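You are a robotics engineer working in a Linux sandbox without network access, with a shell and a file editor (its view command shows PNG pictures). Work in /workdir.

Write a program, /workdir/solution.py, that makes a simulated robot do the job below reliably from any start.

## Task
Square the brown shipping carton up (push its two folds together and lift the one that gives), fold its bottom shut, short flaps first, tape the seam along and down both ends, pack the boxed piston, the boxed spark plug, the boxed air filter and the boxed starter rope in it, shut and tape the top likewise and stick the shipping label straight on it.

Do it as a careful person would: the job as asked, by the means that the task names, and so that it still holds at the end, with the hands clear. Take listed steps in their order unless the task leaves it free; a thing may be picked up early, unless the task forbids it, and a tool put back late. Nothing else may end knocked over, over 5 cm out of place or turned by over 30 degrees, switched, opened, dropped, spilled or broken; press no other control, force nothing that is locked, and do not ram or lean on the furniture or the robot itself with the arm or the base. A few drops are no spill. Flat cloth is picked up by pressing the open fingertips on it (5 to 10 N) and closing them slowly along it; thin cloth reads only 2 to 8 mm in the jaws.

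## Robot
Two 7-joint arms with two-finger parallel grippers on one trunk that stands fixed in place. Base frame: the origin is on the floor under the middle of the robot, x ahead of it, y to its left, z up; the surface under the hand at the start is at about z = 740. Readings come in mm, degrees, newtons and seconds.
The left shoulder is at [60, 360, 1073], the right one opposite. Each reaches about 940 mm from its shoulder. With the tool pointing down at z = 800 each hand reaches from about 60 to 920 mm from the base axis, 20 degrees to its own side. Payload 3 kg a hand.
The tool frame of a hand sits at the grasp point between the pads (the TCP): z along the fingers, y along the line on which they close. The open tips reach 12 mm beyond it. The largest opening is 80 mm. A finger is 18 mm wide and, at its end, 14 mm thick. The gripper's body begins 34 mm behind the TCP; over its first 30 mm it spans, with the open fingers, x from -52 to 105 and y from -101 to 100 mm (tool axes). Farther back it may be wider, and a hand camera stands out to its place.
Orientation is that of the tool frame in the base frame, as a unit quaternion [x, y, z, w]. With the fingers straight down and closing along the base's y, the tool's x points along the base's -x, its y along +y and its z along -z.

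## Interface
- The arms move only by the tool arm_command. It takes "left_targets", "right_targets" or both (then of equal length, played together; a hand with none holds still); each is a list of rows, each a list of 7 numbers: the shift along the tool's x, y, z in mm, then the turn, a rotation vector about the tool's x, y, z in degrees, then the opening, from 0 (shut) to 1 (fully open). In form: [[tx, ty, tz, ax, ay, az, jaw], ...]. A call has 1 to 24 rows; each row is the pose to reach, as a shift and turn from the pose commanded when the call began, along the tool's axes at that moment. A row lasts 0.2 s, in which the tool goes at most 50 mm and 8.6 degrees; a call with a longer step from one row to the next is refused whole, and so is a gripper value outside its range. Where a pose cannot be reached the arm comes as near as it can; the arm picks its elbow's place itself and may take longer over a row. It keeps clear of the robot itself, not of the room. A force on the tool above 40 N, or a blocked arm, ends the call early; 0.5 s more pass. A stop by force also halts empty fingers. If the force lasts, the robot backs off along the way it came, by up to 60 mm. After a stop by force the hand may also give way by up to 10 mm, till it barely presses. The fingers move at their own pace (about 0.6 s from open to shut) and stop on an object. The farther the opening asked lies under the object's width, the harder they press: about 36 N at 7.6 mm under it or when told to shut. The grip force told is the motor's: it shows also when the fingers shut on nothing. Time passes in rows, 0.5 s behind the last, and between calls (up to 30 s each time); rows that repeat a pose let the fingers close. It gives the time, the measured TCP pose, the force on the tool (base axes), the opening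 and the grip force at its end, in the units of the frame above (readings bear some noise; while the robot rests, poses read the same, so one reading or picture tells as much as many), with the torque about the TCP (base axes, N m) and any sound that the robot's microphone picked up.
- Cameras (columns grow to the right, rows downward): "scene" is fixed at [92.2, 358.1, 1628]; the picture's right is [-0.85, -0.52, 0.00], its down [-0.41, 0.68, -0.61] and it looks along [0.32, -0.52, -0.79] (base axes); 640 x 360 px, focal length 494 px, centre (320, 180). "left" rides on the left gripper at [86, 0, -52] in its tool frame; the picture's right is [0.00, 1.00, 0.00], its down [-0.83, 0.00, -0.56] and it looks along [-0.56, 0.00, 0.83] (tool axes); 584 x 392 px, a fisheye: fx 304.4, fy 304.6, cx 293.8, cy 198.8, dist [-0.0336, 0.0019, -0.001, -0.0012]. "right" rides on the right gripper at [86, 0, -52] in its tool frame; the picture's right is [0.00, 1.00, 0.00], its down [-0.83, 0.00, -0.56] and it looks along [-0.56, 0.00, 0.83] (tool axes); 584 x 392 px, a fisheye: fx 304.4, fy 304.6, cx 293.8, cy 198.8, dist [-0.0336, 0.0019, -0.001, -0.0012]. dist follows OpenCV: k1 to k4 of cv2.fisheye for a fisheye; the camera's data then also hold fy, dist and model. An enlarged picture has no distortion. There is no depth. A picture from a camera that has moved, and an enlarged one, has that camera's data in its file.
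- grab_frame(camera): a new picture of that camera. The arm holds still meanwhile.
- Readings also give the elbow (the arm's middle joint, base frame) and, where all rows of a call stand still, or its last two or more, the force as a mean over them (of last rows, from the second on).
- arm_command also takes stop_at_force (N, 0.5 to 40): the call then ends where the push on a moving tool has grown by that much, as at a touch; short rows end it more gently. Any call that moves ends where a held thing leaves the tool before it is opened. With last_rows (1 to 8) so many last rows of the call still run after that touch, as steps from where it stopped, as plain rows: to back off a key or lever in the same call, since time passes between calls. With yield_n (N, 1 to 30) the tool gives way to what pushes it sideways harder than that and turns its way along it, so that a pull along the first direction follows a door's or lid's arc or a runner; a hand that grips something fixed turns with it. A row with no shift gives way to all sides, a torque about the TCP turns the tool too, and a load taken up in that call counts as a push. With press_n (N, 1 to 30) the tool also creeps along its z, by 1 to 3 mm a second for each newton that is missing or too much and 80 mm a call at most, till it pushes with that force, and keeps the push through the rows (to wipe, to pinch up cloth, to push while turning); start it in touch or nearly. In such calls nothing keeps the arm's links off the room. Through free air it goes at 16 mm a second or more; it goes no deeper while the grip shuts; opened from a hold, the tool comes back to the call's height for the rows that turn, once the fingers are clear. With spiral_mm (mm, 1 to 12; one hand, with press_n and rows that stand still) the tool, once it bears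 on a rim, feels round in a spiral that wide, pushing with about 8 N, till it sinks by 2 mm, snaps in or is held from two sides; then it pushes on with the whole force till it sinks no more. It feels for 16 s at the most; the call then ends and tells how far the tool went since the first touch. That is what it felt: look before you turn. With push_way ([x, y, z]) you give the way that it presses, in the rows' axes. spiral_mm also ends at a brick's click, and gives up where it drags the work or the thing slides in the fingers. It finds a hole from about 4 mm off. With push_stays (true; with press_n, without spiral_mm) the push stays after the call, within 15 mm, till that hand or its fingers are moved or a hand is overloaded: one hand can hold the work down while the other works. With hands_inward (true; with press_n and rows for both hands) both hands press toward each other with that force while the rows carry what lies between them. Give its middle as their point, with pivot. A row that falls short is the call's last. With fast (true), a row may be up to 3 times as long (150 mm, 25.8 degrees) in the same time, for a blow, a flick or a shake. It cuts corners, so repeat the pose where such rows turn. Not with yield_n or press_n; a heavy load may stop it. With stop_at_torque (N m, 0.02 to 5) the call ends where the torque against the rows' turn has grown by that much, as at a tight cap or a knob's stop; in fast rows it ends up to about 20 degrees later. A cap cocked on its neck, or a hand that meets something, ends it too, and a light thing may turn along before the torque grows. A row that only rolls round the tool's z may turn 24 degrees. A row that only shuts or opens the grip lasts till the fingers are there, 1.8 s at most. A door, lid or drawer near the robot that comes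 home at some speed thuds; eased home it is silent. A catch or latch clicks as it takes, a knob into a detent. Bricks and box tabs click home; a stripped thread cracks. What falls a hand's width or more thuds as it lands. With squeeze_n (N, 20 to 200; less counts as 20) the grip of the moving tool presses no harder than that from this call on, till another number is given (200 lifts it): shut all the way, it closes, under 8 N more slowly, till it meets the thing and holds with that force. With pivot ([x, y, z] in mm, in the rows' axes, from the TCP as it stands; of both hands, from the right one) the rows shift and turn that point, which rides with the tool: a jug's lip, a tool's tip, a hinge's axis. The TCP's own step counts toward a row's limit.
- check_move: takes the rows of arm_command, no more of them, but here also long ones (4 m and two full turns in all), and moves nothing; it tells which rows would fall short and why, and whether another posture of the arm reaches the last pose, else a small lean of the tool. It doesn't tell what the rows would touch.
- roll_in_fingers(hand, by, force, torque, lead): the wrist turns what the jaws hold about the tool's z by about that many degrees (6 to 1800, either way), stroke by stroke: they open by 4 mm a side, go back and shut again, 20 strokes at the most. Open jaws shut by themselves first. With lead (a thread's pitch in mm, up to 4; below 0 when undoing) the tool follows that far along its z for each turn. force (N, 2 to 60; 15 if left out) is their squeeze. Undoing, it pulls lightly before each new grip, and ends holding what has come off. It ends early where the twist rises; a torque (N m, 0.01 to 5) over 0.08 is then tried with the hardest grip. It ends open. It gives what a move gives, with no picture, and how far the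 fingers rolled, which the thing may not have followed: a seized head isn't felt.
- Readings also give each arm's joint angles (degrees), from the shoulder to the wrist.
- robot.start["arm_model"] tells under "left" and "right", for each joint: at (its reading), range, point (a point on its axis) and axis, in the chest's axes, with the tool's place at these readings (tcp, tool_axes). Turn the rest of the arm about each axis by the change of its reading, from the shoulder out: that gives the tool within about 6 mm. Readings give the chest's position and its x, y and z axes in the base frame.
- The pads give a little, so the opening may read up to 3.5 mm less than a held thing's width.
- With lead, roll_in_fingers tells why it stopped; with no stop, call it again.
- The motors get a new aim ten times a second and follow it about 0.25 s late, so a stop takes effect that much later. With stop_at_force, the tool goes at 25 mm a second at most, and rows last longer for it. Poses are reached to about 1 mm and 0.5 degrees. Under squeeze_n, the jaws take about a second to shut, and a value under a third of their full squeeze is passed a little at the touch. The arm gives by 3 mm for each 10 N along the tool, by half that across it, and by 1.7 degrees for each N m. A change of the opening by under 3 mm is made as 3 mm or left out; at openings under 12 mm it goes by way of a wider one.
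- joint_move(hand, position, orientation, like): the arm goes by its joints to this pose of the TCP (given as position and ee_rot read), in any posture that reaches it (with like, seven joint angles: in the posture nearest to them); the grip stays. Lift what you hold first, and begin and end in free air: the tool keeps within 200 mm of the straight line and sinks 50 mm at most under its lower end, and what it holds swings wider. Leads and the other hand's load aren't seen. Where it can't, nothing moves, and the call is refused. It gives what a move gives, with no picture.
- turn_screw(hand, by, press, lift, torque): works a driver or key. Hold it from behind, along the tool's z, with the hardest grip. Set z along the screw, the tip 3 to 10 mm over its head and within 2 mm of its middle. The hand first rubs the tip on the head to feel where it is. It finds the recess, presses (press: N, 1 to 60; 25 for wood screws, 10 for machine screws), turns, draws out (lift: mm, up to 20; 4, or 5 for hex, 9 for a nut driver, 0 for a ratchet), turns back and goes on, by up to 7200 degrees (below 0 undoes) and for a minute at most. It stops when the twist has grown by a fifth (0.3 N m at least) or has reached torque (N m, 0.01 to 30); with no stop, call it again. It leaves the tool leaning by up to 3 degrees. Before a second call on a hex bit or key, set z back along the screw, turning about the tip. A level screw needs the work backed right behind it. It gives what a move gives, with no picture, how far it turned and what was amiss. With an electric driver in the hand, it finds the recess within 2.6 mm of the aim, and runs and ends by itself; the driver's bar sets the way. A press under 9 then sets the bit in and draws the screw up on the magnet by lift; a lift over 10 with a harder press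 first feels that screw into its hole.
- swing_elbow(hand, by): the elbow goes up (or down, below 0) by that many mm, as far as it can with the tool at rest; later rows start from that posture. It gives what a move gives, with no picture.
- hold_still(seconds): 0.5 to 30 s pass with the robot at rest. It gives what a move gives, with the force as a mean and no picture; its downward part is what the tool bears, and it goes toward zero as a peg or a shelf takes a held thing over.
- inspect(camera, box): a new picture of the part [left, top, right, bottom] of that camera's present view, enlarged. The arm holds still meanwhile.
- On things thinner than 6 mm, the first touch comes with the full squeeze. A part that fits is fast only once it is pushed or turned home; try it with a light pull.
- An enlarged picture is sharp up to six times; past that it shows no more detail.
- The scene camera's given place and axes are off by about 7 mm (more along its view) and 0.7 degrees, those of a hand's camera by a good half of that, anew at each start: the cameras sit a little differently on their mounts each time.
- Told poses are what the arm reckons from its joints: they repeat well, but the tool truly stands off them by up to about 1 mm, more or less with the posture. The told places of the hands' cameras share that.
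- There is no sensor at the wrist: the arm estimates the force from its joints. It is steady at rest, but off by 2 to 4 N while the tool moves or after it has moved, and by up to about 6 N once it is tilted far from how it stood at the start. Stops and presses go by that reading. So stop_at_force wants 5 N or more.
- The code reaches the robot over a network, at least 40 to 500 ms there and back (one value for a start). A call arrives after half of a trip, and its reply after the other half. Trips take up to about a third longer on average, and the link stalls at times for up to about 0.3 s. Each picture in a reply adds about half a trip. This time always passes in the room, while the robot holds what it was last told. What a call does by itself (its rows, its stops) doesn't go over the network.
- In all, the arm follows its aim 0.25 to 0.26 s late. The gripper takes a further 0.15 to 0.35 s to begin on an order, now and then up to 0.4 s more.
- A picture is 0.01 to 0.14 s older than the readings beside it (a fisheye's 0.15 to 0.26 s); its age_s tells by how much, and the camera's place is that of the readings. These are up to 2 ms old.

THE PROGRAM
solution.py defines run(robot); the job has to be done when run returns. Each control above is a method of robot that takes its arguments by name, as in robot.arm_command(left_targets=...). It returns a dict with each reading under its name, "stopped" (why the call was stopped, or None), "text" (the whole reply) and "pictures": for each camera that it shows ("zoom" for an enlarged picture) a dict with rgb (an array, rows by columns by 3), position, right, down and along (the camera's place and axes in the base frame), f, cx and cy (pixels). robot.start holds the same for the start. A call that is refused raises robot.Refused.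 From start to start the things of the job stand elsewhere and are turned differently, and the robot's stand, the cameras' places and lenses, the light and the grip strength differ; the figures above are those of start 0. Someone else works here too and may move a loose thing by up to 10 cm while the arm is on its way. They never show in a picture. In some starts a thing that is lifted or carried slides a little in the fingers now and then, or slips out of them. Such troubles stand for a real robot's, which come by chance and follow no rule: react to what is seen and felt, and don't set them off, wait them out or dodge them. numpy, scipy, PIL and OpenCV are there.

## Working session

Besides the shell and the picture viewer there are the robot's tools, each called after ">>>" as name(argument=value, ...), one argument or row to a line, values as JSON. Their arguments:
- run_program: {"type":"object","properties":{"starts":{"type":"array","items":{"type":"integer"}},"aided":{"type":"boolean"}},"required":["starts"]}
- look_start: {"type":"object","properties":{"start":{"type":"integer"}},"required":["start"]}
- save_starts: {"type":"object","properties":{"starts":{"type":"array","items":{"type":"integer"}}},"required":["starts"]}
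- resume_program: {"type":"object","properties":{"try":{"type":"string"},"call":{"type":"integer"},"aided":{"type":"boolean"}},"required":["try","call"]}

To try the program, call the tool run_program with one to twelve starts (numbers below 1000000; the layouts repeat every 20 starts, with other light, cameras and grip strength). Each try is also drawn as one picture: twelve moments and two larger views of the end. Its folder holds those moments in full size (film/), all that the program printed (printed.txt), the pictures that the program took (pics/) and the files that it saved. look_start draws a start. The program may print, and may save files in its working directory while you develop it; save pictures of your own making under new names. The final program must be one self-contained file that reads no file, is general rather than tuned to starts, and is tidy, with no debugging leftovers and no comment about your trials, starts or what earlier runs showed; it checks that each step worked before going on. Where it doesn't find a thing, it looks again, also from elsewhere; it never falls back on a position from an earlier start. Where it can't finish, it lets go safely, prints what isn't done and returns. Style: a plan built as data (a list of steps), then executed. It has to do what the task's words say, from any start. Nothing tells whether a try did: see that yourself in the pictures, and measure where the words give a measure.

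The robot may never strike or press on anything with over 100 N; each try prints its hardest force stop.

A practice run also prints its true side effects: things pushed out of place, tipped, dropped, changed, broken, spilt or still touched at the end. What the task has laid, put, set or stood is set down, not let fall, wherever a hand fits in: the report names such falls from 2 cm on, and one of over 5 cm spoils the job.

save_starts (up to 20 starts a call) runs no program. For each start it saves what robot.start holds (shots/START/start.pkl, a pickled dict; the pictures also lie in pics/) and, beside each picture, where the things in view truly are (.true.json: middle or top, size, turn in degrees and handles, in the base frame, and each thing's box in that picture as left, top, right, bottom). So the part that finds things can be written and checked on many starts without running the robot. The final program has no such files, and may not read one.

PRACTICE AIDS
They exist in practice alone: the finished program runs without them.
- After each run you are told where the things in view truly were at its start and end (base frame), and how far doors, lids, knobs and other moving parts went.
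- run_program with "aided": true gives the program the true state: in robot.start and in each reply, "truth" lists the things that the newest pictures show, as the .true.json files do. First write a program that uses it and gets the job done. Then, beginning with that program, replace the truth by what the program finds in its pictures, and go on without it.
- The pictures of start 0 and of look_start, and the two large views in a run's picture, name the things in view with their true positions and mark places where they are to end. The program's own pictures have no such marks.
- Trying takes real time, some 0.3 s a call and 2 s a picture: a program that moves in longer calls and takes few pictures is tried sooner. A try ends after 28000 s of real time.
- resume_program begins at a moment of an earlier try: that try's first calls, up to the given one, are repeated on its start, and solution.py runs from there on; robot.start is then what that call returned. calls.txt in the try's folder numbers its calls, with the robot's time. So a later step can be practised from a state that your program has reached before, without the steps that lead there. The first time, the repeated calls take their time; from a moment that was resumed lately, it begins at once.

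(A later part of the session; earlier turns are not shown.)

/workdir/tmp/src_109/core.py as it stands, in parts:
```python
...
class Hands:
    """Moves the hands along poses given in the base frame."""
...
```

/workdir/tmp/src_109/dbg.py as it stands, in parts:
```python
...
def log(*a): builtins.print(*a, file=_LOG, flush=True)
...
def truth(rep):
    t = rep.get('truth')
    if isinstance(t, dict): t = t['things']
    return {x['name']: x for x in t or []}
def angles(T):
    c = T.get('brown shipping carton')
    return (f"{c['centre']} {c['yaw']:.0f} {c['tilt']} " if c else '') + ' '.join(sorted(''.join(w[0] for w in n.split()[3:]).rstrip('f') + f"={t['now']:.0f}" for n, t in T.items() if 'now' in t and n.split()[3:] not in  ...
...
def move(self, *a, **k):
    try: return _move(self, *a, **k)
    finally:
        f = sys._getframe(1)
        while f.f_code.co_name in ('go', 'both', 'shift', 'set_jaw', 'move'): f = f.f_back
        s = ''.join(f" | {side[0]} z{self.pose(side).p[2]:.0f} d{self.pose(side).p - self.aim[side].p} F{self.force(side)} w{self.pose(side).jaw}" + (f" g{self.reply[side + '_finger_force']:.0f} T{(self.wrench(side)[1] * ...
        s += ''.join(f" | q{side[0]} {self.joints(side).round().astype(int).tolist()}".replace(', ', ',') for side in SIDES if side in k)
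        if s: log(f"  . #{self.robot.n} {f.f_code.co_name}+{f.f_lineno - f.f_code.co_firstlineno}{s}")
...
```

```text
Trying to stand the carton bottom up: the carton has not been turned.
Trying to stand the carton bottom up: the right arm has no posture for this.
Trying to stand the carton bottom up: the carton has not been turned.
Trying to stand the carton bottom up: the right arm has no posture for this.
Trying to stand the carton bottom up: the carton has not been turned.
Trying to stand the carton bottom up: the right arm has no posture for this.
Trying to stand the carton bottom up: the carton has not been turned.
Trying to stand the carton bottom up: the right arm has no posture for this.
Trying to stand the carton bottom up: the carton has not been turned.
Not done: stand the carton bottom up; fold the first short bottom flap; fold the second short bottom flap; fold the first long bottom flap; fold the second long bottom flap; tape the bottom; have the tape gun back in its place; turn the carton upright; pack the piston; pack the spark plug; pack the air filter; pack the starter rope; fold the first short top flap; fold the second short top flap; fold the first long top flap; fold the second long top flap; tape the top; have the tape gun back in its place; lay the label on; press the label down; clear the hands.

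start 1209: the program ran to its end; ended at 1212 s after 558 calls; force stops 0; side effects: none; picture: runs/109_start1209/film.png
truly, at the start (base frame, mm): brown shipping carton middle [602.0, -98.0, 742.0], turned -119.0 degrees; boxed piston middle [660.0, 317.0, 768.0], turned 73.0 degrees; brown shipping carton inside top [563.0, -77.0, 828.0], turned -119.0 degrees; boxed spark plug middle [414.0, 133.0, 753.0], turned -85.0 degrees; boxed air filter middle [653.0, 166.0, 757.0], turned -174.0 degrees; boxed starter rope middle [535.0, 155.0, 755.0], turned 61.0 degrees; shipping label middle [796.0, 69.0, 815.0], turned -52.0 degrees; brown shipping carton back wall middle [520.0, -247.0, 752.0], turned to 178.0 degrees (shut 90.0, open 0.0); brown shipping carton back bottom flap middle [438.0, -202.0, 752.0], turned to 0.0 degrees (shut 90.0, open 0.0); brown shipping carton back top flap middle [603.0, -293.0, 752.0], turned to 0.0 degrees (shut 90.0, open 0.0); brown shipping carton front bottom flap middle [520.0, -53.0, 742.0], turned to 0.0 degrees (shut 90.0, open 0.0); brown shipping carton left wall middle [619.0, -68.0, 749.0], turned to 2.0 degrees (shut 90.0, open 0.0); brown shipping carton left bottom flap middle [541.0, -24.0, 749.0], turned to 0.0 degrees (shut 90.0, open 0.0); brown shipping carton front top flap middle [685.0, -144.0, 742.0], turned to 0.0 degrees (shut 90.0, open 0.0); brown shipping carton left top flap middle [698.0, -111.0, 749.0], turned to 0.0 degrees (shut 90.0, open 0.0); red tape gun middle [594.0, -506.0, 769.0], turned 2.0 degrees
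truly, at the end (base frame, mm): brown shipping carton middle [582.0, -233.0, 792.0], turned -125.0 degrees; shipping label middle [472.0, -163.0, 845.0], turned 145.0 degrees; brown shipping carton right top flap middle [463.0, -248.0, 838.0], turned to 91.5 degrees (shut 90.0, open 0.0); red tape gun middle [601.0, -506.0, 769.0], turned 1.0 degrees; brown shipping carton right wall middle [439.0, -284.0, 792.0], turned to 87.7 degrees (shut 90.0, open 0.0); brown shipping carton front top flap middle [547.0, -208.0, 843.0], turned to 90.2 degrees (shut 90.0, open 0.0)
truly, parts that move: brown shipping carton back wall turns from 90 (shut) to 0 (open) degrees: 178 at the start, 45 to 178 on the way, 92.3 at the end; brown shipping carton back bottom flap turns from 90 (shut) to 0 (open) degrees: 0 at the start, -1.5 to 90.3 on the way, 90 at the end; brown shipping carton back top flap turns from 90 (shut) to 0 (open) degrees: 0 at the start, -3.7 to 90.3 on the way, 90.2 at the end; brown shipping carton front bottom flap turns from 90 (shut) to 0 (open) degrees: 0 at the start, -1.5 to 90.3 on the way, 90 at the end; brown shipping carton left wall turns from 90 (shut) to 0 (open) degrees: 2 at the start, 2 to 135 on the way, 87.7 at the end; brown shipping carton left bottom flap turns from 90 (shut) to 0 (open) degrees: 0 at the start, -0.4 to 153.7 on the way, 89.7 at the end; brown shipping carton front top flap turns from 90 (shut) to 0 (open) degrees: 0 at the start, -3.1 to 90.3 on the way, 90.2 at the end; brown shipping carton left top flap turns from 90 (shut) to 0 (open) degrees: 0 at the start, 0 to 155.3 on the way, 91.7 at the end
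The carton is packed, taped and labelled.

start 1200: the program ran to its end; ended at 1273 s after 581 calls; force stops 0; side effects: none; picture: runs/109_start1200/film.png
truly, at the start (base frame, mm): brown shipping carton middle [420.0, -132.0, 742.0], turned -89.0 degrees; boxed piston middle [419.0, 200.0, 768.0], turned -29.0 degrees; brown shipping carton inside top [375.0, -134.0, 828.0], turned -89.0 degrees; boxed spark plug middle [392.0, 298.0, 753.0], turned 90.0 degrees; boxed air filter middle [530.0, 92.0, 757.0], turned 147.0 degrees; boxed starter rope middle [361.0, 101.0, 755.0], turned -157.0 degrees; shipping label middle [646.0, 185.0, 815.0], turned -99.0 degrees; brown shipping carton back top flap middle [518.0, -300.0, 752.0], turned to 0.0 degrees (shut 90.0, open 0.0); label feeder middle [672.0, 181.0, 777.0], turned -99.0 degrees; brown shipping carton back wall middle [424.0, -302.0, 752.0], turned to 178.0 degrees (shut 90.0, open 0.0); brown shipping carton front top flap middle [514.0, -130.0, 742.0], turned to 0.0 degrees (shut 90.0, open 0.0); carton leaflet middle [779.0, -184.0, 873.0], turned -82.0 degrees; brown shipping carton left top flap middle [509.0, -95.0, 749.0], turned to 0.0 degrees (shut 90.0, open 0.0); brown shipping carton right wall middle [425.0, -338.0, 745.0], turned to 2.0 degrees (shut 90.0, open 0.0); brown shipping carton left wall middle [419.0, -97.0, 749.0], turned to 2.0 degrees (shut 90.0, open 0.0); brown shipping carton back bottom flap middle [330.0, -305.0, 752.0], turned to 0.0 degrees (shut 90.0, open 0.0)
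truly, at the end (base frame, mm): brown shipping carton middle [548.0, -241.0, 792.0], turned -119.0 degrees; shipping label middle [435.0, -183.0, 845.0], turned 151.0 degrees; red tape gun middle [504.0, -508.0, 769.0], turned 1.0 degrees; brown shipping carton right top flap middle [432.0, -270.0, 839.0], turned to 90.3 degrees (shut 90.0, open 0.0); brown shipping carton right wall middle [412.0, -308.0, 792.0], turned to 87.8 degrees (shut 90.0, open 0.0); brown shipping carton front top flap middle [511.0, -220.0, 843.0], turned to 90.2 degrees (shut 90.0, open 0.0); brown shipping carton back top flap middle [431.0, -184.0, 843.0], turned to 90.2 degrees (shut 90.0, open 0.0); label feeder middle [672.0, 181.0, 777.0], turned -99.0 degrees
truly, parts that move: brown shipping carton back top flap turns from 90 (shut) to 0 (open) degrees: 0 at the start, -2.9 to 90.3 on the way, 90.2 at the end; brown shipping carton back wall turns from 90 (shut) to 0 (open) degrees: 178 at the start, 45 to 178 on the way, 92.2 at the end; brown shipping carton front top flap turns from 90 (shut) to 0 (open) degrees: 0 at the start, -1.9 to 90.3 on the way, 90.2 at the end; brown shipping carton left top flap turns from 90 (shut) to 0 (open) degrees: 0 at the start, -0.5 to 155.2 on the way, 91.5 at the end; brown shipping carton right wall turns from 90 (shut) to 0 (open) degrees: 2 at the start, 2 to 135 on the way, 87.8 at the end; brown shipping carton left wall turns from 90 (shut) to 0 (open) degrees: 2 at the start, 2 to 135 on the way, 87.8 at the end; brown shipping carton back bottom flap turns from 90 (shut) to 0 (open) degrees: 0 at the start, -1.2 to 90.3 on the way, 90 at the end; brown shipping carton right bottom flap turns from 90 (shut) to 0 (open) degrees: -0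 at the start, -0 to 163.6 on the way, 89.7 at the end
Trying to pack the air filter: stopped in row 3 (left hand): the held thing left the tool; the commanded pose is now the measured one.
Trying to pack the air filter: the air filter is not in the carton.
The carton is packed, taped and labelled.

start 1218: the program ran to its end; ended at 1060 s after 522 calls; force stops 0; side effects: none; picture: runs/109_start1218/film.png
truly, at the start (base frame, mm): brown shipping carton middle [547.0, -132.0, 742.0], turned -78.0 degrees; boxed piston middle [510.0, 48.0, 768.0], turned 49.0 degrees; brown shipping carton inside top [504.0, -141.0, 828.0], turned -78.0 degrees; boxed spark plug middle [432.0, 209.0, 753.0], turned 66.0 degrees; boxed air filter middle [686.0, 246.0, 757.0], turned 5.0 degrees; boxed starter rope middle [636.0, 108.0, 755.0], turned -129.0 degrees; shipping label middle [752.0, 129.0, 815.0], turned -95.0 degrees; brown shipping carton back bottom flap middle [491.0, -318.0, 752.0], turned to 0.0 degrees (shut 90.0, open 0.0); brown shipping carton front bottom flap middle [455.0, -151.0, 742.0], turned to 0.0 degrees (shut 90.0, open 0.0); brown shipping carton back wall middle [582.0, -298.0, 752.0], turned to 178.0 degrees (shut 90.0, open 0.0); brown shipping carton left bottom flap middle [452.0, -116.0, 749.0], turned to 0.0 degrees (shut 90.0, open 0.0); brown shipping carton left wall middle [540.0, -98.0, 749.0], turned to 2.0 degrees (shut 90.0, open 0.0); brown shipping carton back top flap middle [674.0, -279.0, 752.0], turned to 0.0 degrees (shut 90.0, open 0.0); label feeder middle [778.0, 127.0, 777.0], turned -95.0 degrees; brown shipping carton front top flap middle [639.0, -113.0, 742.0], turned to 0.0 degrees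 (shut 90.0, open 0.0); brown shipping carton left top flap middle [628.0, -79.0, 749.0], turned to 0.0 degrees (shut 90.0, open 0.0)
truly, at the end (base frame, mm): brown shipping carton middle [586.0, -242.0, 792.0], turned -127.0 degrees; boxed air filter middle [547.0, -214.0, 787.0], turned -35.0 degrees; boxed starter rope middle [482.0, -171.0, 814.0], turned 55.0 degrees; shipping label middle [752.0, 129.0, 815.0], turned -95.0 degrees; brown shipping carton right top flap middle [466.0, -255.0, 839.0], turned to 90.4 degrees (shut 90.0, open 0.0); brown shipping carton right wall middle [442.0, -291.0, 792.0], turned to 87.8 degrees (shut 90.0, open 0.0); brown shipping carton front top flap middle [558.0, -222.0, 870.0], turned to 51.8 degrees (shut 90.0, open 0.0); brown shipping carton back top flap middle [470.0, -164.0, 870.0], turned to 51.3 degrees (shut 90.0, open 0.0); red tape gun middle [650.0, 164.0, 767.0], turned -113.0 degrees
truly, parts that move: brown shipping carton back bottom flap turns from 90 (shut) to 0 (open) degrees: 0 at the start, -1.5 to 90.3 on the way, 90 at the end; brown shipping carton front bottom flap turns from 90 (shut) to 0 (open) degrees: 0 at the start, -1.2 to 90.3 on the way, 90 at the end; brown shipping carton back wall turns from 90 (shut) to 0 (open) degrees: 178 at the start, 45 to 178 on the way, 92.2 at the end; brown shipping carton left bottom flap turns from 90 (shut) to 0 (open) degrees: 0 at the start, -0.1 to 153.9 on the way, 89.7 at the end; brown shipping carton left wall turns from 90 (shut) to 0 (open) degrees: 2 at the start, 2 to 135 on the way, 87.8 at the end; brown shipping carton back top flap turns from 90 (shut) to 0 (open) degrees: 0 at the start, -3.2 to 88.4 on the way, 51.3 at the end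; brown shipping carton front top flap turns from 90 (shut) to 0 (open) degrees: 0 at the start, -3.1 to 88.8 on the way, 51.8 at the end; brown shipping carton left top flap turns from 90 (shut) to 0 (open) degrees: 0 at the start, -0.2 to 153.9 on the way, 90.3 at the end
Trying to tape the top: stopped in row 5 (right hand): the held thing left the tool; the commanded pose is now the measured one.
Trying to tape the top: the seam is not taped.
Trying to tape the top: the tape gun is not to be seen.
Trying to tape the top: the seam is not taped.
Trying to tape the top: the tape gun is not to be seen.
Trying to tape the top: the seam is not taped.
Trying to tape the top: the tape gun is not to be seen.
Trying to tape the top: the seam is not taped.
Trying to tape the top: the tape gun is not to be seen.
Trying to tape the top: the seam is not taped.
Trying to tape the top: the tape gun is not to be seen.
Trying to tape the top: the seam is not taped.
Not done: tape the top; have the tape gun back in its place; lay the label on; press the label down; clear the hands.

start 1201: the program ran to its end; ended at 1435 s after 698 calls; force stops 0; side effects: none; picture: runs/109_start1201/film.png
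truly, at the start (base frame, mm): brown shipping carton middle [370.0, -94.0, 742.0], turned -80.0 degrees; boxed piston middle [414.0, 261.0, 768.0], turned 123.0 degrees; brown shipping carton inside top [326.0, -101.0, 828.0], turned -80.0 degrees; boxed spark plug middle [376.0, 151.0, 753.0], turned -75.0 degrees; boxed air filter middle [515.0, 216.0, 757.0], turned -117.0 degrees; boxed starter rope middle [550.0, 36.0, 755.0], turned -71.0 degrees; shipping label middle [659.0, 170.0, 815.0], turned -106.0 degrees; label feeder middle [684.0, 163.0, 777.0], turned -106.0 degrees; brown shipping carton back top flap middle [492.0, -244.0, 752.0], turned to 0.0 degrees (shut 90.0, open 0.0); carton leaflet middle [842.0, -188.0, 873.0], turned -92.0 degrees; brown shipping carton front top flap middle [462.0, -77.0, 742.0], turned to 0.0 degrees (shut 90.0, open 0.0); brown shipping carton back wall middle [400.0, -261.0, 752.0], turned to 178.0 degrees (shut 90.0, open 0.0); brown shipping carton left top flap middle [452.0, -43.0, 749.0], turned to 0.0 degrees (shut 90.0, open 0.0); brown shipping carton left wall middle [364.0, -59.0, 749.0], turned to 2.0 degrees (shut 90.0, open 0.0); red tape gun middle [494.0, -506.0, 769.0], turned 2.0 degrees; brown shipping carton back bottom flap middle [307.0, -277.0, 752.0], turned to 0.0 degrees (shut 90.0, open 0.0)
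truly, at the end (base frame, mm): brown shipping carton middle [555.0, -233.0, 792.0], turned -115.0 degrees; shipping label middle [438.0, -180.0, 845.0], turned 156.0 degrees; red tape gun middle [497.0, -511.0, 769.0], turned 1.0 degrees; brown shipping carton right top flap middle [440.0, -269.0, 839.0], turned to 89.9 degrees (shut 90.0, open 0.0); brown shipping carton right wall middle [423.0, -309.0, 792.0], turned to 87.8 degrees (shut 90.0, open 0.0); brown shipping carton front top flap middle [516.0, -214.0, 843.0], turned to 90.2 degrees (shut 90.0, open 0.0); brown shipping carton back top flap middle [434.0, -183.0, 843.0], turned to 90.2 degrees (shut 90.0, open 0.0)
truly, parts that move: brown shipping carton back top flap turns from 90 (shut) to 0 (open) degrees: 0 at the start, -2 to 90.3 on the way, 90.2 at the end; brown shipping carton front top flap turns from 90 (shut) to 0 (open) degrees: 0 at the start, -3.2 to 90.3 on the way, 90.2 at the end; brown shipping carton back wall turns from 90 (shut) to 0 (open) degrees: 178 at the start, 45 to 178 on the way, 92.2 at the end; brown shipping carton left top flap turns from 90 (shut) to 0 (open) degrees: 0 at the start, -0.5 to 157.3 on the way, 90.5 at the end; brown shipping carton left wall turns from 90 (shut) to 0 (open) degrees: 2 at the start, 2 to 135 on the way, 87.8 at the end; brown shipping carton back bottom flap turns from 90 (shut) to 0 (open) degrees: 0 at the start, -1.4 to 90.3 on the way, 90 at the end; brown shipping carton right top flap turns from 90 (shut) to 0 (open) degrees: -0 at the start, -0 to 157.5 on the way, 89.9 at the end; brown shipping carton right wall turns from 90 (shut) to 0 (open) degrees: 2 at the start, 2 to 90.4 on the way, 87.8 at the end
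Trying to tape the bottom: stopped in row 13 (right hand): the held thing left the tool; the commanded pose is now the measured one.
Trying to tape the top: the tape gun has slid in the hand.
Trying to tape the top: the seam is not taped.
The carton is packed, taped and labelled.

start 1203: the program ran to its end; ended at 1292 s after 567 calls; force stops 0; side effects: none; picture: runs/109_start1203/film.png
truly, at the start (base frame, mm): brown shipping carton middle [505.0, -54.0, 742.0], turned -82.0 degrees; boxed piston middle [410.0, 161.0, 768.0], turned -121.0 degrees; brown shipping carton inside top [461.0, -61.0, 828.0], turned -82.0 degrees; boxed spark plug middle [430.0, 283.0, 753.0], turned 68.0 degrees; boxed air filter middle [533.0, 198.0, 757.0], turned -176.0 degrees; boxed starter rope middle [553.0, 120.0, 755.0], turned 91.0 degrees; shipping label middle [633.0, 239.0, 815.0], turned -87.0 degrees; brown shipping carton back top flap middle [623.0, -209.0, 752.0], turned to 0.0 degrees (shut 90.0, open 0.0); label feeder middle [659.0, 240.0, 777.0], turned -87.0 degrees; brown shipping carton back wall middle [530.0, -222.0, 752.0], turned to 178.0 degrees (shut 90.0, open 0.0); carton leaflet middle [882.0, -72.0, 873.0], turned -97.0 degrees; brown shipping carton front top flap middle [598.0, -41.0, 742.0], turned to 0.0 degrees (shut 90.0, open 0.0); brown shipping carton left top flap middle [589.0, -7.0, 749.0], turned to 0.0 degrees (shut 90.0, open 0.0); brown shipping carton left wall middle [500.0, -19.0, 749.0], turned to 2.0 degrees (shut 90.0, open 0.0); brown shipping carton back bottom flap middle [437.0, -236.0, 752.0], turned to 0.0 degrees (shut 90.0, open 0.0); brown shipping carton front bottom flap middle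 [413.0, -68.0, 742.0], turned to 0.0 degrees (shut 90.0, open 0.0)
truly, at the end (base frame, mm): brown shipping carton middle [563.0, -246.0, 792.0], turned -124.0 degrees; shipping label middle [456.0, -176.0, 845.0], turned 147.0 degrees; brown shipping carton right top flap middle [444.0, -264.0, 839.0], turned to 90.7 degrees (shut 90.0, open 0.0); red tape gun middle [553.0, -458.0, 769.0], turned 1.0 degrees; brown shipping carton right wall middle [421.0, -301.0, 792.0], turned to 87.8 degrees (shut 90.0, open 0.0); brown shipping carton front top flap middle [527.0, -222.0, 843.0], turned to 90.2 degrees (shut 90.0, open 0.0); label feeder middle [659.0, 240.0, 777.0], turned -87.0 degrees; brown shipping carton back top flap middle [452.0, -178.0, 843.0], turned to 90.2 degrees (shut 90.0, open 0.0)
truly, parts that move: brown shipping carton back top flap turns from 90 (shut) to 0 (open) degrees: 0 at the start, -2.9 to 90.3 on the way, 90.2 at the end; brown shipping carton back wall turns from 90 (shut) to 0 (open) degrees: 178 at the start, 45 to 178 on the way, 92.2 at the end; brown shipping carton front top flap turns from 90 (shut) to 0 (open) degrees: 0 at the start, -2 to 90.3 on the way, 90.2 at the end; brown shipping carton left top flap turns from 90 (shut) to 0 (open) degrees: 0 at the start, -0.6 to 155.2 on the way, 91.8 at the end; brown shipping carton left wall turns from 90 (shut) to 0 (open) degrees: 2 at the start, 2 to 135 on the way, 87.8 at the end; brown shipping carton back bottom flap turns from 90 (shut) to 0 (open) degrees: 0 at the start, -1.5 to 90.3 on the way, 90 at the end; brown shipping carton front bottom flap turns from 90 (shut) to 0 (open) degrees: 0 at the start, -2.3 to 90.3 on the way, 90 at the end; brown shipping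 carton left bottom flap turns from 90 (shut) to 0 (open) degrees: 0 at the start, -0.1 to 153.6 on the way, 89.7 at the end
The carton is packed, taped and labelled.

start 1206: the program ran to its end; ended at 682 s after 337 calls; force stops 0; side effects: none; picture: runs/109_start1206/film.png
truly, at the start (base frame, mm): brown shipping carton middle [477.0, -141.0, 742.0], turned -10.0 degrees; boxed piston middle [421.0, 69.0, 768.0], turned -45.0 degrees; brown shipping carton inside top [469.0, -185.0, 828.0], turned -10.0 degrees; boxed spark plug middle [410.0, 267.0, 753.0], turned -120.0 degrees; boxed air filter middle [545.0, 341.0, 757.0], turned 159.0 degrees; boxed starter rope middle [531.0, 146.0, 755.0], turned -133.0 degrees; shipping label middle [703.0, 159.0, 815.0], turned -86.0 degrees; brown shipping carton back bottom flap middle [628.0, -264.0, 752.0], turned to 0.0 degrees (shut 90.0, open 0.0); brown shipping carton back wall middle [645.0, -172.0, 752.0], turned to 178.0 degrees (shut 90.0, open 0.0); carton leaflet middle [874.0, -165.0, 873.0], turned -93.0 degrees; brown shipping carton front bottom flap middle [461.0, -234.0, 742.0], turned to 0.1 degrees (shut 90.0, open 0.0); red tape gun middle [544.0, -506.0, 769.0], turned 2.0 degrees; label feeder middle [729.0, 160.0, 777.0], turned -86.0 degrees; brown shipping carton back top flap middle [661.0, -79.0, 752.0], turned to 0.0 degrees (shut 90.0, open 0.0); brown shipping carton left bottom flap middle [427.0, -224.0, 749.0], turned to 0.0 degrees (shut 90.0, open 0.0); brown shipping carton left wall middle [443.0, -135.0, 749.0], turned to 2.0 degrees (shut 90.0, open 0.0)
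truly, at the end (base frame, mm): brown shipping carton middle [410.0, -161.0, 876.0], turned -114.0 degrees; boxed piston middle [426.0, 90.0, 768.0], turned -22.0 degrees; brown shipping carton inside top [489.0, -197.0, 921.0], turned -114.0 degrees; boxed spark plug middle [410.0, 267.0, 753.0], turned -120.0 degrees; boxed air filter middle [545.0, 341.0, 757.0], turned 159.0 degrees; boxed starter rope middle [583.0, 270.0, 755.0], turned -103.0 degrees; shipping label middle [703.0, 159.0, 815.0], turned -86.0 degrees; brown shipping carton right bottom flap middle [457.0, -269.0, 924.0], turned to 88.8 degrees (shut 90.0, open 0.0); brown shipping carton right wall middle [439.0, -309.0, 876.0], turned to 89.4 degrees (shut 90.0, open 0.0); brown shipping carton back bottom flap middle [536.0, -219.0, 953.0], turned to 52.9 degrees (shut 90.0, open 0.0); brown shipping carton front bottom flap middle [441.0, -175.0, 953.0], turned to 52.8 degrees (shut 90.0, open 0.0); red tape gun middle [550.0, 183.0, 779.0], turned -108.0 degrees; brown shipping carton right top flap middle [439.0, -308.0, 787.0], turned to 0.9 degrees (shut 90.0, open 0.0); brown shipping carton back wall middle [568.0, -234.0, 876.0], turned to 90.6 degrees (shut 90.0, open 0.0)
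truly, parts that move: brown shipping carton back bottom flap turns from 90 (shut) to 0 (open) degrees: 0 at the start, -1.5 to 90.3 on the way, 52.9 at the end; brown shipping carton back wall turns from 90 (shut) to 0 (open) degrees: 178 at the start, 45 to 178 on the way, 90.6 at the end; brown shipping carton front bottom flap turns from 90 (shut) to 0 (open) degrees: 0.1 at the start, -1.8 to 90.3 on the way, 52.8 at the end; brown shipping carton back top flap turns from 90 (shut) to 0 (open) degrees: 0 at the start, -2.8 to 3.4 on the way, 1.1 at the end; brown shipping carton left bottom flap turns from 90 (shut) to 0 (open) degrees: 0 at the start, -0.1 to 154.8 on the way, 87.9 at the end; brown shipping carton left wall turns from 90 (shut) to 0 (open) degrees: 2 at the start, 2 to 135 on the way, 89.4 at the end; brown shipping carton left top flap turns from 90 (shut) to 0 (open) degrees: 0 at the start, 0 to 0.9 on the way, 0.9 at the end; brown shipping carton front top flap turns from 90 (shut) to 0 (open) degrees: 0 at the start, -2.8 to 5.9 on the way, 1.1 at the end
Trying to square the carton up: out of reach.
Trying to square the carton up: the carton does not stay square.
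Trying to tape the bottom: stopped in row 1 (right hand): the held thing left the tool; the commanded pose is now the measured one.
A hand is hindered: out of reach.
Trying to tape the bottom: the seam is not taped.
Trying to tape the bottom: something is in the way to the tape gun.
Trying to tape the bottom: the seam is not taped.
Trying to tape the bottom: something is in the way to the tape gun.
Trying to tape the bottom: the seam is not taped.
Trying to tape the bottom: something is in the way to the tape gun.
Trying to tape the bottom: the seam is not taped.
Trying to tape the bottom: something is in the way to the tape gun.
Trying to tape the bottom: the seam is not taped.
Trying to tape the bottom: something is in the way to the tape gun.
Trying to tape the bottom: the seam is not taped.
Not done: tape the bottom; have the tape gun back in its place; turn the carton upright; pack the piston; pack the spark plug; pack the air filter; pack the starter rope; fold the first short top flap; fold the second short top flap; fold the first long top flap; fold the second long top flap; tape the top; have the tape gun back in its place; lay the label on; press the label down; clear the hands.

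start 1210: the program ran to its end; ended at 1137 s after 551 calls; force stops 0; side effects: none; picture: runs/109_start1210/film.png
truly, at the start (base frame, mm): brown shipping carton middle [494.0, -84.0, 742.0], turned -102.0 degrees; boxed piston middle [482.0, 272.0, 768.0], turned 89.0 degrees; brown shipping carton inside top [451.0, -74.0, 828.0], turned -102.0 degrees; boxed spark plug middle [484.0, 361.0, 753.0], turned -106.0 degrees; boxed air filter middle [555.0, 142.0, 757.0], turned 74.0 degrees; boxed starter rope middle [447.0, 157.0, 755.0], turned -144.0 degrees; shipping label middle [736.0, 59.0, 815.0], turned -90.0 degrees; brown shipping carton back top flap middle [549.0, -270.0, 752.0], turned to 0.0 degrees (shut 90.0, open 0.0); brown shipping carton right top flap middle [538.0, -303.0, 745.0], turned to -0.0 degrees (shut 90.0, open 0.0); brown shipping carton front top flap middle [586.0, -104.0, 742.0], turned to 0.0 degrees (shut 90.0, open 0.0); brown shipping carton back wall middle [458.0, -250.0, 752.0], turned to 178.0 degrees (shut 90.0, open 0.0); brown shipping carton left top flap middle [590.0, -69.0, 749.0], turned to 0.0 degrees (shut 90.0, open 0.0); carton leaflet middle [827.0, -256.0, 873.0], turned -86.0 degrees; brown shipping carton right wall middle [450.0, -284.0, 745.0], turned to 2.0 degrees (shut 90.0, open 0.0); brown shipping carton left wall middle [502.0, -49.0, 749.0], turned to 2.0 degrees (shut 90.0, open 0.0); brown shipping carton back bottom flap middle [366.0, -229.0, 752.0], turned to 0.0 degrees (shut 90.0, open 0.0)
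truly, at the end (base frame, mm): brown shipping carton middle [570.0, -239.0, 792.0], turned -121.0 degrees; shipping label middle [457.0, -180.0, 845.0], turned 150.0 degrees; brown shipping carton right top flap middle [452.0, -265.0, 839.0], turned to 90.6 degrees (shut 90.0, open 0.0); red tape gun middle [549.0, -513.0, 769.0], turned 2.0 degrees; brown shipping carton right wall middle [431.0, -303.0, 792.0], turned to 87.8 degrees (shut 90.0, open 0.0); brown shipping carton front top flap middle [532.0, -218.0, 843.0], turned to 90.2 degrees (shut 90.0, open 0.0); brown shipping carton back top flap middle [454.0, -179.0, 843.0], turned to 90.2 degrees (shut 90.0, open 0.0)
truly, parts that move: brown shipping carton back top flap turns from 90 (shut) to 0 (open) degrees: 0 at the start, -2.8 to 90.3 on the way, 90.2 at the end; brown shipping carton right top flap turns from 90 (shut) to 0 (open) degrees: -0 at the start, -0 to 155.5 on the way, 90.6 at the end; brown shipping carton front top flap turns from 90 (shut) to 0 (open) degrees: 0 at the start, -2 to 90.3 on the way, 90.2 at the end; brown shipping carton back wall turns from 90 (shut) to 0 (open) degrees: 178 at the start, 45 to 178 on the way, 92.2 at the end; brown shipping carton left top flap turns from 90 (shut) to 0 (open) degrees: 0 at the start, -0.5 to 156 on the way, 91.4 at the end; brown shipping carton right wall turns from 90 (shut) to 0 (open) degrees: 2 at the start, 2 to 135 on the way, 87.8 at the end; brown shipping carton left wall turns from 90 (shut) to 0 (open) degrees: 2 at the start, 2 to 135 on the way, 87.8 at the end; brown shipping carton back bottom flap turns from 90 (shut) to 0 (open) degrees: 0 at the start, -1.5 to 90.3 on the way, 90 at the end
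The carton is packed, taped and labelled.

start 1214: the program ran to its end; ended at 1229 s after 560 calls; force stops 0; side effects: none; picture: runs/109_start1214/film.png
truly, at the start (base frame, mm): brown shipping carton middle [669.0, -100.0, 742.0], turned -94.0 degrees; boxed piston middle [445.0, 160.0, 768.0], turned 167.0 degrees; brown shipping carton inside top [625.0, -97.0, 828.0], turned -94.0 degrees; boxed spark plug middle [452.0, 254.0, 753.0], turned 89.0 degrees; boxed air filter middle [567.0, 220.0, 757.0], turned -159.0 degrees; boxed starter rope middle [549.0, 108.0, 755.0], turned 12.0 degrees; shipping label middle [741.0, 195.0, 815.0], turned -64.0 degrees; label feeder middle [765.0, 206.0, 777.0], turned -64.0 degrees; brown shipping carton back wall middle [658.0, -269.0, 752.0], turned to 178.0 degrees (shut 90.0, open 0.0); brown shipping carton back bottom flap middle [564.0, -263.0, 752.0], turned to 0.0 degrees (shut 90.0, open 0.0); brown shipping carton back top flap middle [751.0, -276.0, 752.0], turned to 0.0 degrees (shut 90.0, open 0.0); brown shipping carton front bottom flap middle [576.0, -93.0, 742.0], turned to 0.0 degrees (shut 90.0, open 0.0); brown shipping carton left wall middle [672.0, -65.0, 749.0], turned to 2.0 degrees (shut 90.0, open 0.0); brown shipping carton left bottom flap middle [582.0, -59.0, 749.0], turned to 0.0 degrees (shut 90.0, open 0.0); brown shipping carton front top flap middle [763.0, -106.0, 742.0], turned to 0.0 degrees (shut 90.0, open 0.0); brown shipping carton left top flap middle [762.0, -71.0, 749.0], turned to 0.0 degrees (shut 90.0, open 0.0)
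truly, at the end (base frame, mm): brown shipping carton middle [583.0, -232.0, 792.0], turned -125.0 degrees; shipping label middle [473.0, -167.0, 845.0], turned 145.0 degrees; brown shipping carton right top flap middle [464.0, -248.0, 839.0], turned to 90.8 degrees (shut 90.0, open 0.0); red tape gun middle [599.0, -510.0, 769.0], turned 2.0 degrees; brown shipping carton right wall middle [441.0, -285.0, 792.0], turned to 87.8 degrees (shut 90.0, open 0.0); brown shipping carton front top flap middle [548.0, -207.0, 843.0], turned to 90.1 degrees (shut 90.0, open 0.0)
truly, parts that move: brown shipping carton back wall turns from 90 (shut) to 0 (open) degrees: 178 at the start, 45 to 178 on the way, 92.2 at the end; brown shipping carton back bottom flap turns from 90 (shut) to 0 (open) degrees: 0 at the start, -1.5 to 90.3 on the way, 90 at the end; brown shipping carton back top flap turns from 90 (shut) to 0 (open) degrees: 0 at the start, -3.5 to 90.3 on the way, 90.2 at the end; brown shipping carton front bottom flap turns from 90 (shut) to 0 (open) degrees: 0 at the start, -1.5 to 90.3 on the way, 90 at the end; brown shipping carton left wall turns from 90 (shut) to 0 (open) degrees: 2 at the start, 2 to 135 on the way, 87.8 at the end; brown shipping carton left bottom flap turns from 90 (shut) to 0 (open) degrees: 0 at the start, -0.1 to 156.7 on the way, 89.7 at the end; brown shipping carton front top flap turns from 90 (shut) to 0 (open) degrees: 0 at the start, -2.2 to 90.3 on the way, 90.1 at the end; brown shipping carton left top flap turns from 90 (shut) to 0 (open) degrees: 0 at the start, -0.3 to 154.3 on the way, 90.5 at the end
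The carton is packed, taped and labelled.

start 1217: the program ran to its end; ended at 1175 s after 559 calls; force stops 0; side effects: none; picture: runs/109_start1217/film.png
truly, at the start (base frame, mm): brown shipping carton middle [485.0, -92.0, 742.0], turned -84.0 degrees; boxed piston middle [475.0, 125.0, 768.0], turned -27.0 degrees; brown shipping carton inside top [441.0, -97.0, 828.0], turned -84.0 degrees; boxed spark plug middle [471.0, 299.0, 753.0], turned -166.0 degrees; boxed air filter middle [579.0, 263.0, 757.0], turned 88.0 degrees; boxed starter rope middle [575.0, 132.0, 755.0], turned 79.0 degrees; shipping label middle [706.0, 104.0, 815.0], turned -102.0 degrees; brown shipping carton back top flap middle [596.0, -251.0, 752.0], turned to 0.0 degrees (shut 90.0, open 0.0); brown shipping carton back wall middle [503.0, -261.0, 752.0], turned to 178.0 degrees (shut 90.0, open 0.0); carton leaflet middle [890.0, -275.0, 873.0], turned -88.0 degrees; label feeder middle [732.0, 99.0, 777.0], turned -102.0 degrees; red tape gun middle [594.0, -506.0, 769.0], turned 2.0 degrees; brown shipping carton front top flap middle [578.0, -82.0, 742.0], turned to 0.0 degrees (shut 90.0, open 0.0); brown shipping carton back bottom flap middle [410.0, -271.0, 752.0], turned to 0.0 degrees (shut 90.0, open 0.0); brown shipping carton left top flap middle [571.0, -47.0, 749.0], turned to 0.0 degrees (shut 90.0, open 0.0); brown shipping carton left wall middle [481.0, -57.0, 749.0], turned to 2.0 degrees (shut 90.0, open 0.0)
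truly, at the end (base frame, mm): brown shipping carton middle [580.0, -236.0, 792.0], turned -127.0 degrees; shipping label middle [473.0, -157.0, 845.0], turned 143.0 degrees; brown shipping carton right top flap middle [460.0, -247.0, 839.0], turned to 89.9 degrees (shut 90.0, open 0.0); red tape gun middle [599.0, -510.0, 769.0], turned 1.0 degrees; brown shipping carton right wall middle [435.0, -282.0, 792.0], turned to 87.8 degrees (shut 90.0, open 0.0); brown shipping carton front top flap middle [546.0, -209.0, 843.0], turned to 90.2 degrees (shut 90.0, open 0.0)
truly, parts that move: brown shipping carton back top flap turns from 90 (shut) to 0 (open) degrees: 0 at the start, -3.2 to 90.3 on the way, 90.2 at the end; brown shipping carton back wall turns from 90 (shut) to 0 (open) degrees: 178 at the start, 45 to 178 on the way, 92.2 at the end; brown shipping carton front top flap turns from 90 (shut) to 0 (open) degrees: 0 at the start, -1.9 to 90.3 on the way, 90.2 at the end; brown shipping carton back bottom flap turns from 90 (shut) to 0 (open) degrees: 0 at the start, -1.4 to 90.3 on the way, 90 at the end; brown shipping carton left top flap turns from 90 (shut) to 0 (open) degrees: 0 at the start, -0.3 to 157.8 on the way, 90.4 at the end; brown shipping carton left wall turns from 90 (shut) to 0 (open) degrees: 2 at the start, 2 to 135 on the way, 87.8 at the end; brown shipping carton front bottom flap turns from 90 (shut) to 0 (open) degrees: 0 at the start, -1.5 to 90.3 on the way, 90 at the end; brown shipping carton left bottom flap turns from 90 (shut) to 0 (open) degrees: 0 at the start, -0.2 to 155.7 on the way, 89.7 at the end
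The carton is packed, taped and labelled.
```

```bash
cd /workdir
python3 - <<'E'
from PIL import Image, ImageDraw
import glob
fs = sorted(glob.glob('/workdir/runs/109_start1207/pics/*.png'))[11:17]
for r in ('1218','1206'): fs += sorted(glob.glob(f'/workdir/runs/109_start{r}/pics/*.png'))[-5:-2]
W = Image.new('RGB', (3*467, 4*314))
for k,f in enumerate(fs):
    im = Image.open(f).convert('RGB').resize((467,314), Image.LANCZOS); ImageDraw.Draw(im).text((3,3), f.split('/')[-3][9:]+' '+f.split('/')[-1], fill='yellow'); W.paste(im, (k%3*467, k//3*314))
W.save('/workdir/tmp/a.png')
E
sed -n '/^def on_folds/,/^class Clasp/p;/def room_for_squaring/,/def transport/p' src/skills.py; sed -n '24,62p' runs/109_start1207/calls.txt | awk '{printf "%s %s %s; ", $1,$2,substr($4,1,4)}'
```

```text
def on_folds(fold, along, angle, slide, left_tilt, squeeze, right_tilt, press):
    """The hands on the two folds of the lying tube, opened to this angle and slid along from where its low fold was."""
    low, inset = fold + slide * along, squeeze / 2 - BOARD * sin(angle)
    left = on_wall(low + inset * along + (2 * TIP_X * sin(left_tilt) - .5) * Z, -along, Z, left_tilt, 36)
    high = low + (LENGTH - inset + WIDTH * cos(angle)) * along + (WIDTH * sin(angle) + BOARD - press) * Z
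    right = on_wall(high, along, Z, -right_tilt, 36)
    return left, right.by(8.4 * right.R[:, 2])


def squeezing(tube):
    """How the hands raise the lying tube: their poses by its angle, and the pairs to go through, the first still off the folds."""
    angle = min(90 + tube.skew, 80)
    stages = [[np.interp(angle, *np.array(RISING).T[[0, i]]) for i in range(6)]] + [stage for stage in RISING if stage[0] > angle + 1]
    pair = partial(on_folds, level(tube.c - ((LENGTH + WIDTH * cos(angle)) / 2 + stages[0][1]) * tube.along, TABLE + BOARD), tube.along)
    return pair, [pair(*stages[0][:3], -20, *stages[0][4:])] + [pair(*stage) for stage in stages]


class Clasp(namedtuple('Clasp', 'back up lead jaw')):
    def room_for_squaring(self, flat):
        """The nearest place for the flat carton where the hands fit beside both folds."""
        clutter = self.clutter()
        points = np.vstack([thing.points() for thing in clutter])
        points = points[points[:, 2] < TABLE + 140]
        paths = zip(*squeezing(Carton(np.zeros(3), 0, -88))[1])
        hands = np.vstack([hand_points(pose) for path in paths for a, b in zip(path, path[1:]) for pose in [a, *a.toward(b, 2)][:2]])
        hands = np.unique(hands[hands[:, 2] < TABLE + FEEDER[2] + 10].round(), axis=0)
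        untouched = min(5, flat.distances(points).min())

        def merit(goal):
            room = clearance(clutter, level(goal.c, 0) + hands @ goal.axes.T)
            way = [Thing(flat.c + k * (goal.c - flat.c), flat.yaw + k * (goal.yaw - flat.yaw), flat.size) for k in (.25, .5, .75, 1)]
            rubbing = max(untouched - min(step.distances(points).min() for step in way), self.edge + 90 - goal.c[0], 0)
            moved = np.linalg.norm(goal.c - flat.c) + 2 * abs(goal.yaw - flat.yaw)
            cramped = max(0, abs(goal.yaw - SQUARE_YAW) - (goal.c[0] - 320) / 20) + max(0, abs(goal.c[0] - 530) - 90) / 4
            return min(room, 14) + 2 * min(room, 7) - 2 * rubbing - .04 * moved - 2 * (moved > 0) - 2 * cramped

        return max((Thing(flat.c + vec(x, y, 0), yaw, flat.size) for x in range(-90, 76, 15) for y in range(-75, 76, 15)
                    for yaw in (flat.yaw, *(SQUARE_YAW + np.arange(-12, 13, 6)))), key=merit)

    def make_room(self):
        """Slides the flat carton under the fingertips to where it can be squared."""
        hands, tube = self.hands, self.see_carton(find_tube)
        flat = Thing(level(tube.c, TABLE + 5), tube.yaw, vec(LENGTH + WIDTH, WALL + 2 * FLAP, 10))
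        goal = self.room_for_squaring(flat)
        if tube.skew > -80 or np.allclose([*goal.c, goal.yaw], [*flat.c, flat.yaw]):
            return

        def pair(k, height):
            c, along = flat.c + k * (goal.c - flat.c), heading(flat.yaw + k * (goal.yaw - flat.yaw))
            return [Pose(level(c + off * along, TABLE + height + TIP), tool_axes(-Z, np.sign(off) * along), 36) for off in (-95, 135)]

        self.approach([pair(k, 10) for k in (0, .5, 1)])
        hands.both(pair(0, 40), speed=20)
        hands.both(pair(0, 16), speed=8)
        hands.both(pair(0, 5), speed=2)
        self.carton = tube._replace(c=goal.c, yaw=goal.yaw)
        hands.both(*[pair(k, 5) for k in np.linspace(.2, 1, 5)], speed=6, spin=2)
        hands.both(pair(1, 20), speed=5)
        self.withdraw(*SIDES)

    def square_up(self):
        """Squeezes the folds together, lifts the one that gives and bends the tube past square, so that it stays."""
        self.make_room()
        hands, tube = self.hands, self.see_carton(find_tube)
        along, (pair, (wide, *rising)) = tube.along, squeezing(tube)

        def leaning(*angles, press=0):
            return [pair(angle, 135, 0, 0, 46, press)[1] for angle in angles]

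        self.approach([wide, *rising])
        hands.both([pose.by(30 * Z) for pose in wide], speed=15)
        hands.both([pose.by(12 * Z) for pose in wide], speed=6)
        hands.both(wide, speed=4)
        hands.both(rising[0], speed=3)
        hands.both(rising[1], speed=2)
        self.carton = tube._replace(c=tube.c + 45 * along)
        hands.both(*rising[2:], speed=5, spin=2)
        hands.shift('left', -20 * along + 20 * Z, speed=5)
        self.withdraw('left')
        self.park('left')
        hands.go('right', *leaning(100, 110, 120, 128, press=6), speed=6)
        hands.go('right', *leaning(138, press=6), touch=10)
        hands.go('right', *leaning(125, 112, 100), speed=8)
        hands.shift('right', 25 * along + 35 * Z, speed=6)
        hands.shift('right', 40 * along + 30 * Z, speed=15)
        self.withdraw('right')

    def check_square(self):
        require(abs(self.see_carton(find_tube).skew) < 20, 'the carton does not stay square')

    # ------------------------------------------------------------ carrying the carton

    def transport(self, clasp, stages):
24 36.4 hold; 25 36.6 grab; 26 40.2 arm_; 27 47.3 arm_; 28 48.5 hold; 29 48.7 grab; 30 56.1 arm_; 31 60.0 arm_; 32 62.8 arm_; 33 63.9 arm_; 34 65.1 arm_; 35 67.0 arm_; 36 68.7 arm_; 37 70.0 arm_; 38 74.0 arm_; 39 77.1 arm_; 40 80.3 arm_; 41 81.5 hold; 42 81.6 grab; 43 85.6 arm_; 44 88.5 join; 45 90.5 arm_; 46 93.2 arm_; 47 94.4 arm_; 48 95.7 arm_; 49 97.0 arm_; 50 99.3 arm_; 51 101.5 arm_; 52 107.0 arm_; 53 111.9 arm_; 54 113.0 arm_; 55 115.3 arm_; 56 119.4 arm_; 57 121.6 arm_; 58 123.9 arm_; 59 125.8 arm_; 60 128.3 arm_; 61 131.3 arm_; 62 134.4 arm_; 
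```

View /workdir/tmp/a.png

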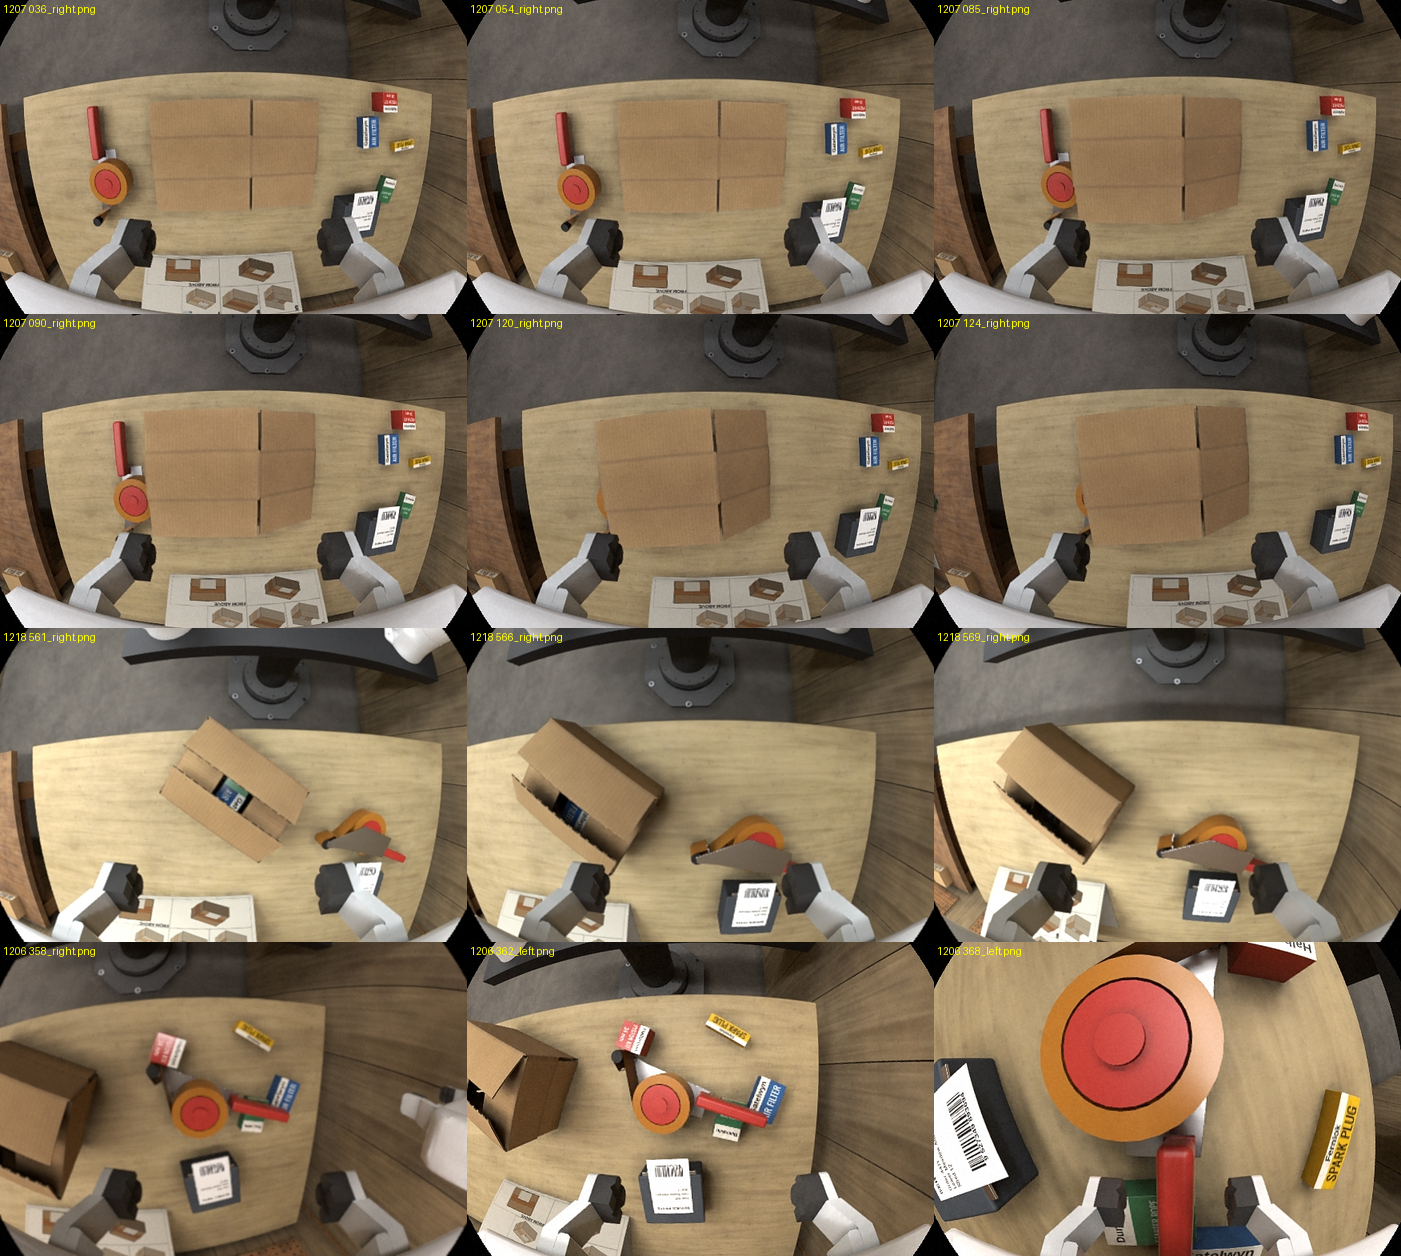

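```bash
cd /workdir; cat > tmp/x1207.py <<'E'
ATTEMPTS = 3
_mv = Hands.move
def move2(self, *a, **k):
    try: return _mv(self, *a, **k)
    finally:
        f = sys._getframe(1)
        while f.f_code.co_name in ('go', 'both', 'shift', 'set_jaw', 'move'): f = f.f_back
        if f.f_code.co_name == 'square_up' and f.f_lineno - f.f_code.co_firstlineno >= 16:
            rep = self.robot._r.grab_frame(camera='scene'); log('      T', f.f_lineno - f.f_code.co_firstlineno, angles(truth(rep)))
_move, Hands.move = _move, move2
E
sed -i "s/while f.f_code.co_name in ('go', 'both', 'shift', 'set_jaw', 'move'): f = f.f_back/while f.f_code.co_name in ('go', 'both', 'shift', 'set_jaw', 'move', 'move2'): f = f.f_back/" src/dbg.py; src/mk -l 1 -x tmp/x1207.py; sed -n '/^def find_standing_gun/,/^def find_box/p' src/find.py
```

```text
ok 1973 lines
def find_standing_gun(views, guess, reach):
    """The roll of a tape gun that stands on its edge, turned the way the gun points."""
    region, orange = around(guess, reach + 100), hued(298, .6)
    handle, roll = densest(views, region, TABLE + 30, (hued(354, .2), 40)), densest(views, region, TABLE + 85, (orange, 25))
    solid = showing(views, orange)(roll + grid((-18, 18, 7), (-18, 18, 7), (0, 0, 1))).mean() > .7
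    return Thing(roll, yaw_of(roll - handle), guess.size, 90) if solid and 100 < np.linalg.norm(roll - handle) < 180 else None


def find_gun(views, guess, reach):
    """The tape gun, lying on either side or standing on its edge."""
    hub = densest(views, around(guess, reach + 100), TABLE + 55, (hued(354, .2), 25), (hued(300, .3), 40))
    handle, red, options = grid((-107, 3, 12), (-4, 4, 2), (-16, -16, 1)), showing(views, hued(354, .2)), [guess]
    for lean, offset in ((0, HUB), (180, HUB + 22 * Y)):
        guns = [Thing(hub - turn(Z, yaw) @ (offset * (1, cos(lean), 1)), yaw, guess.size, lean) for yaw in range(-180, 180, 4)]
        options.append(max(guns, key=lambda gun: red(gun.c + handle @ turn(Z, gun.yaw).T).mean()))
    fits = [(fit(views, partial(gun_shape, gun.lean), [*gun.c[:2], gun.yaw], [20, 20, 8]), gun) for gun in options]
    best, gun = max(fits, key=lambda found: found[0].edges)
    return Thing(vec(*best.values[:2], TABLE + 29), best.values[2], guess.size, gun.lean) if best.edges > .4 else find_standing_gun(views, guess, reach)


def find_box(name, views, guess, reach):
```

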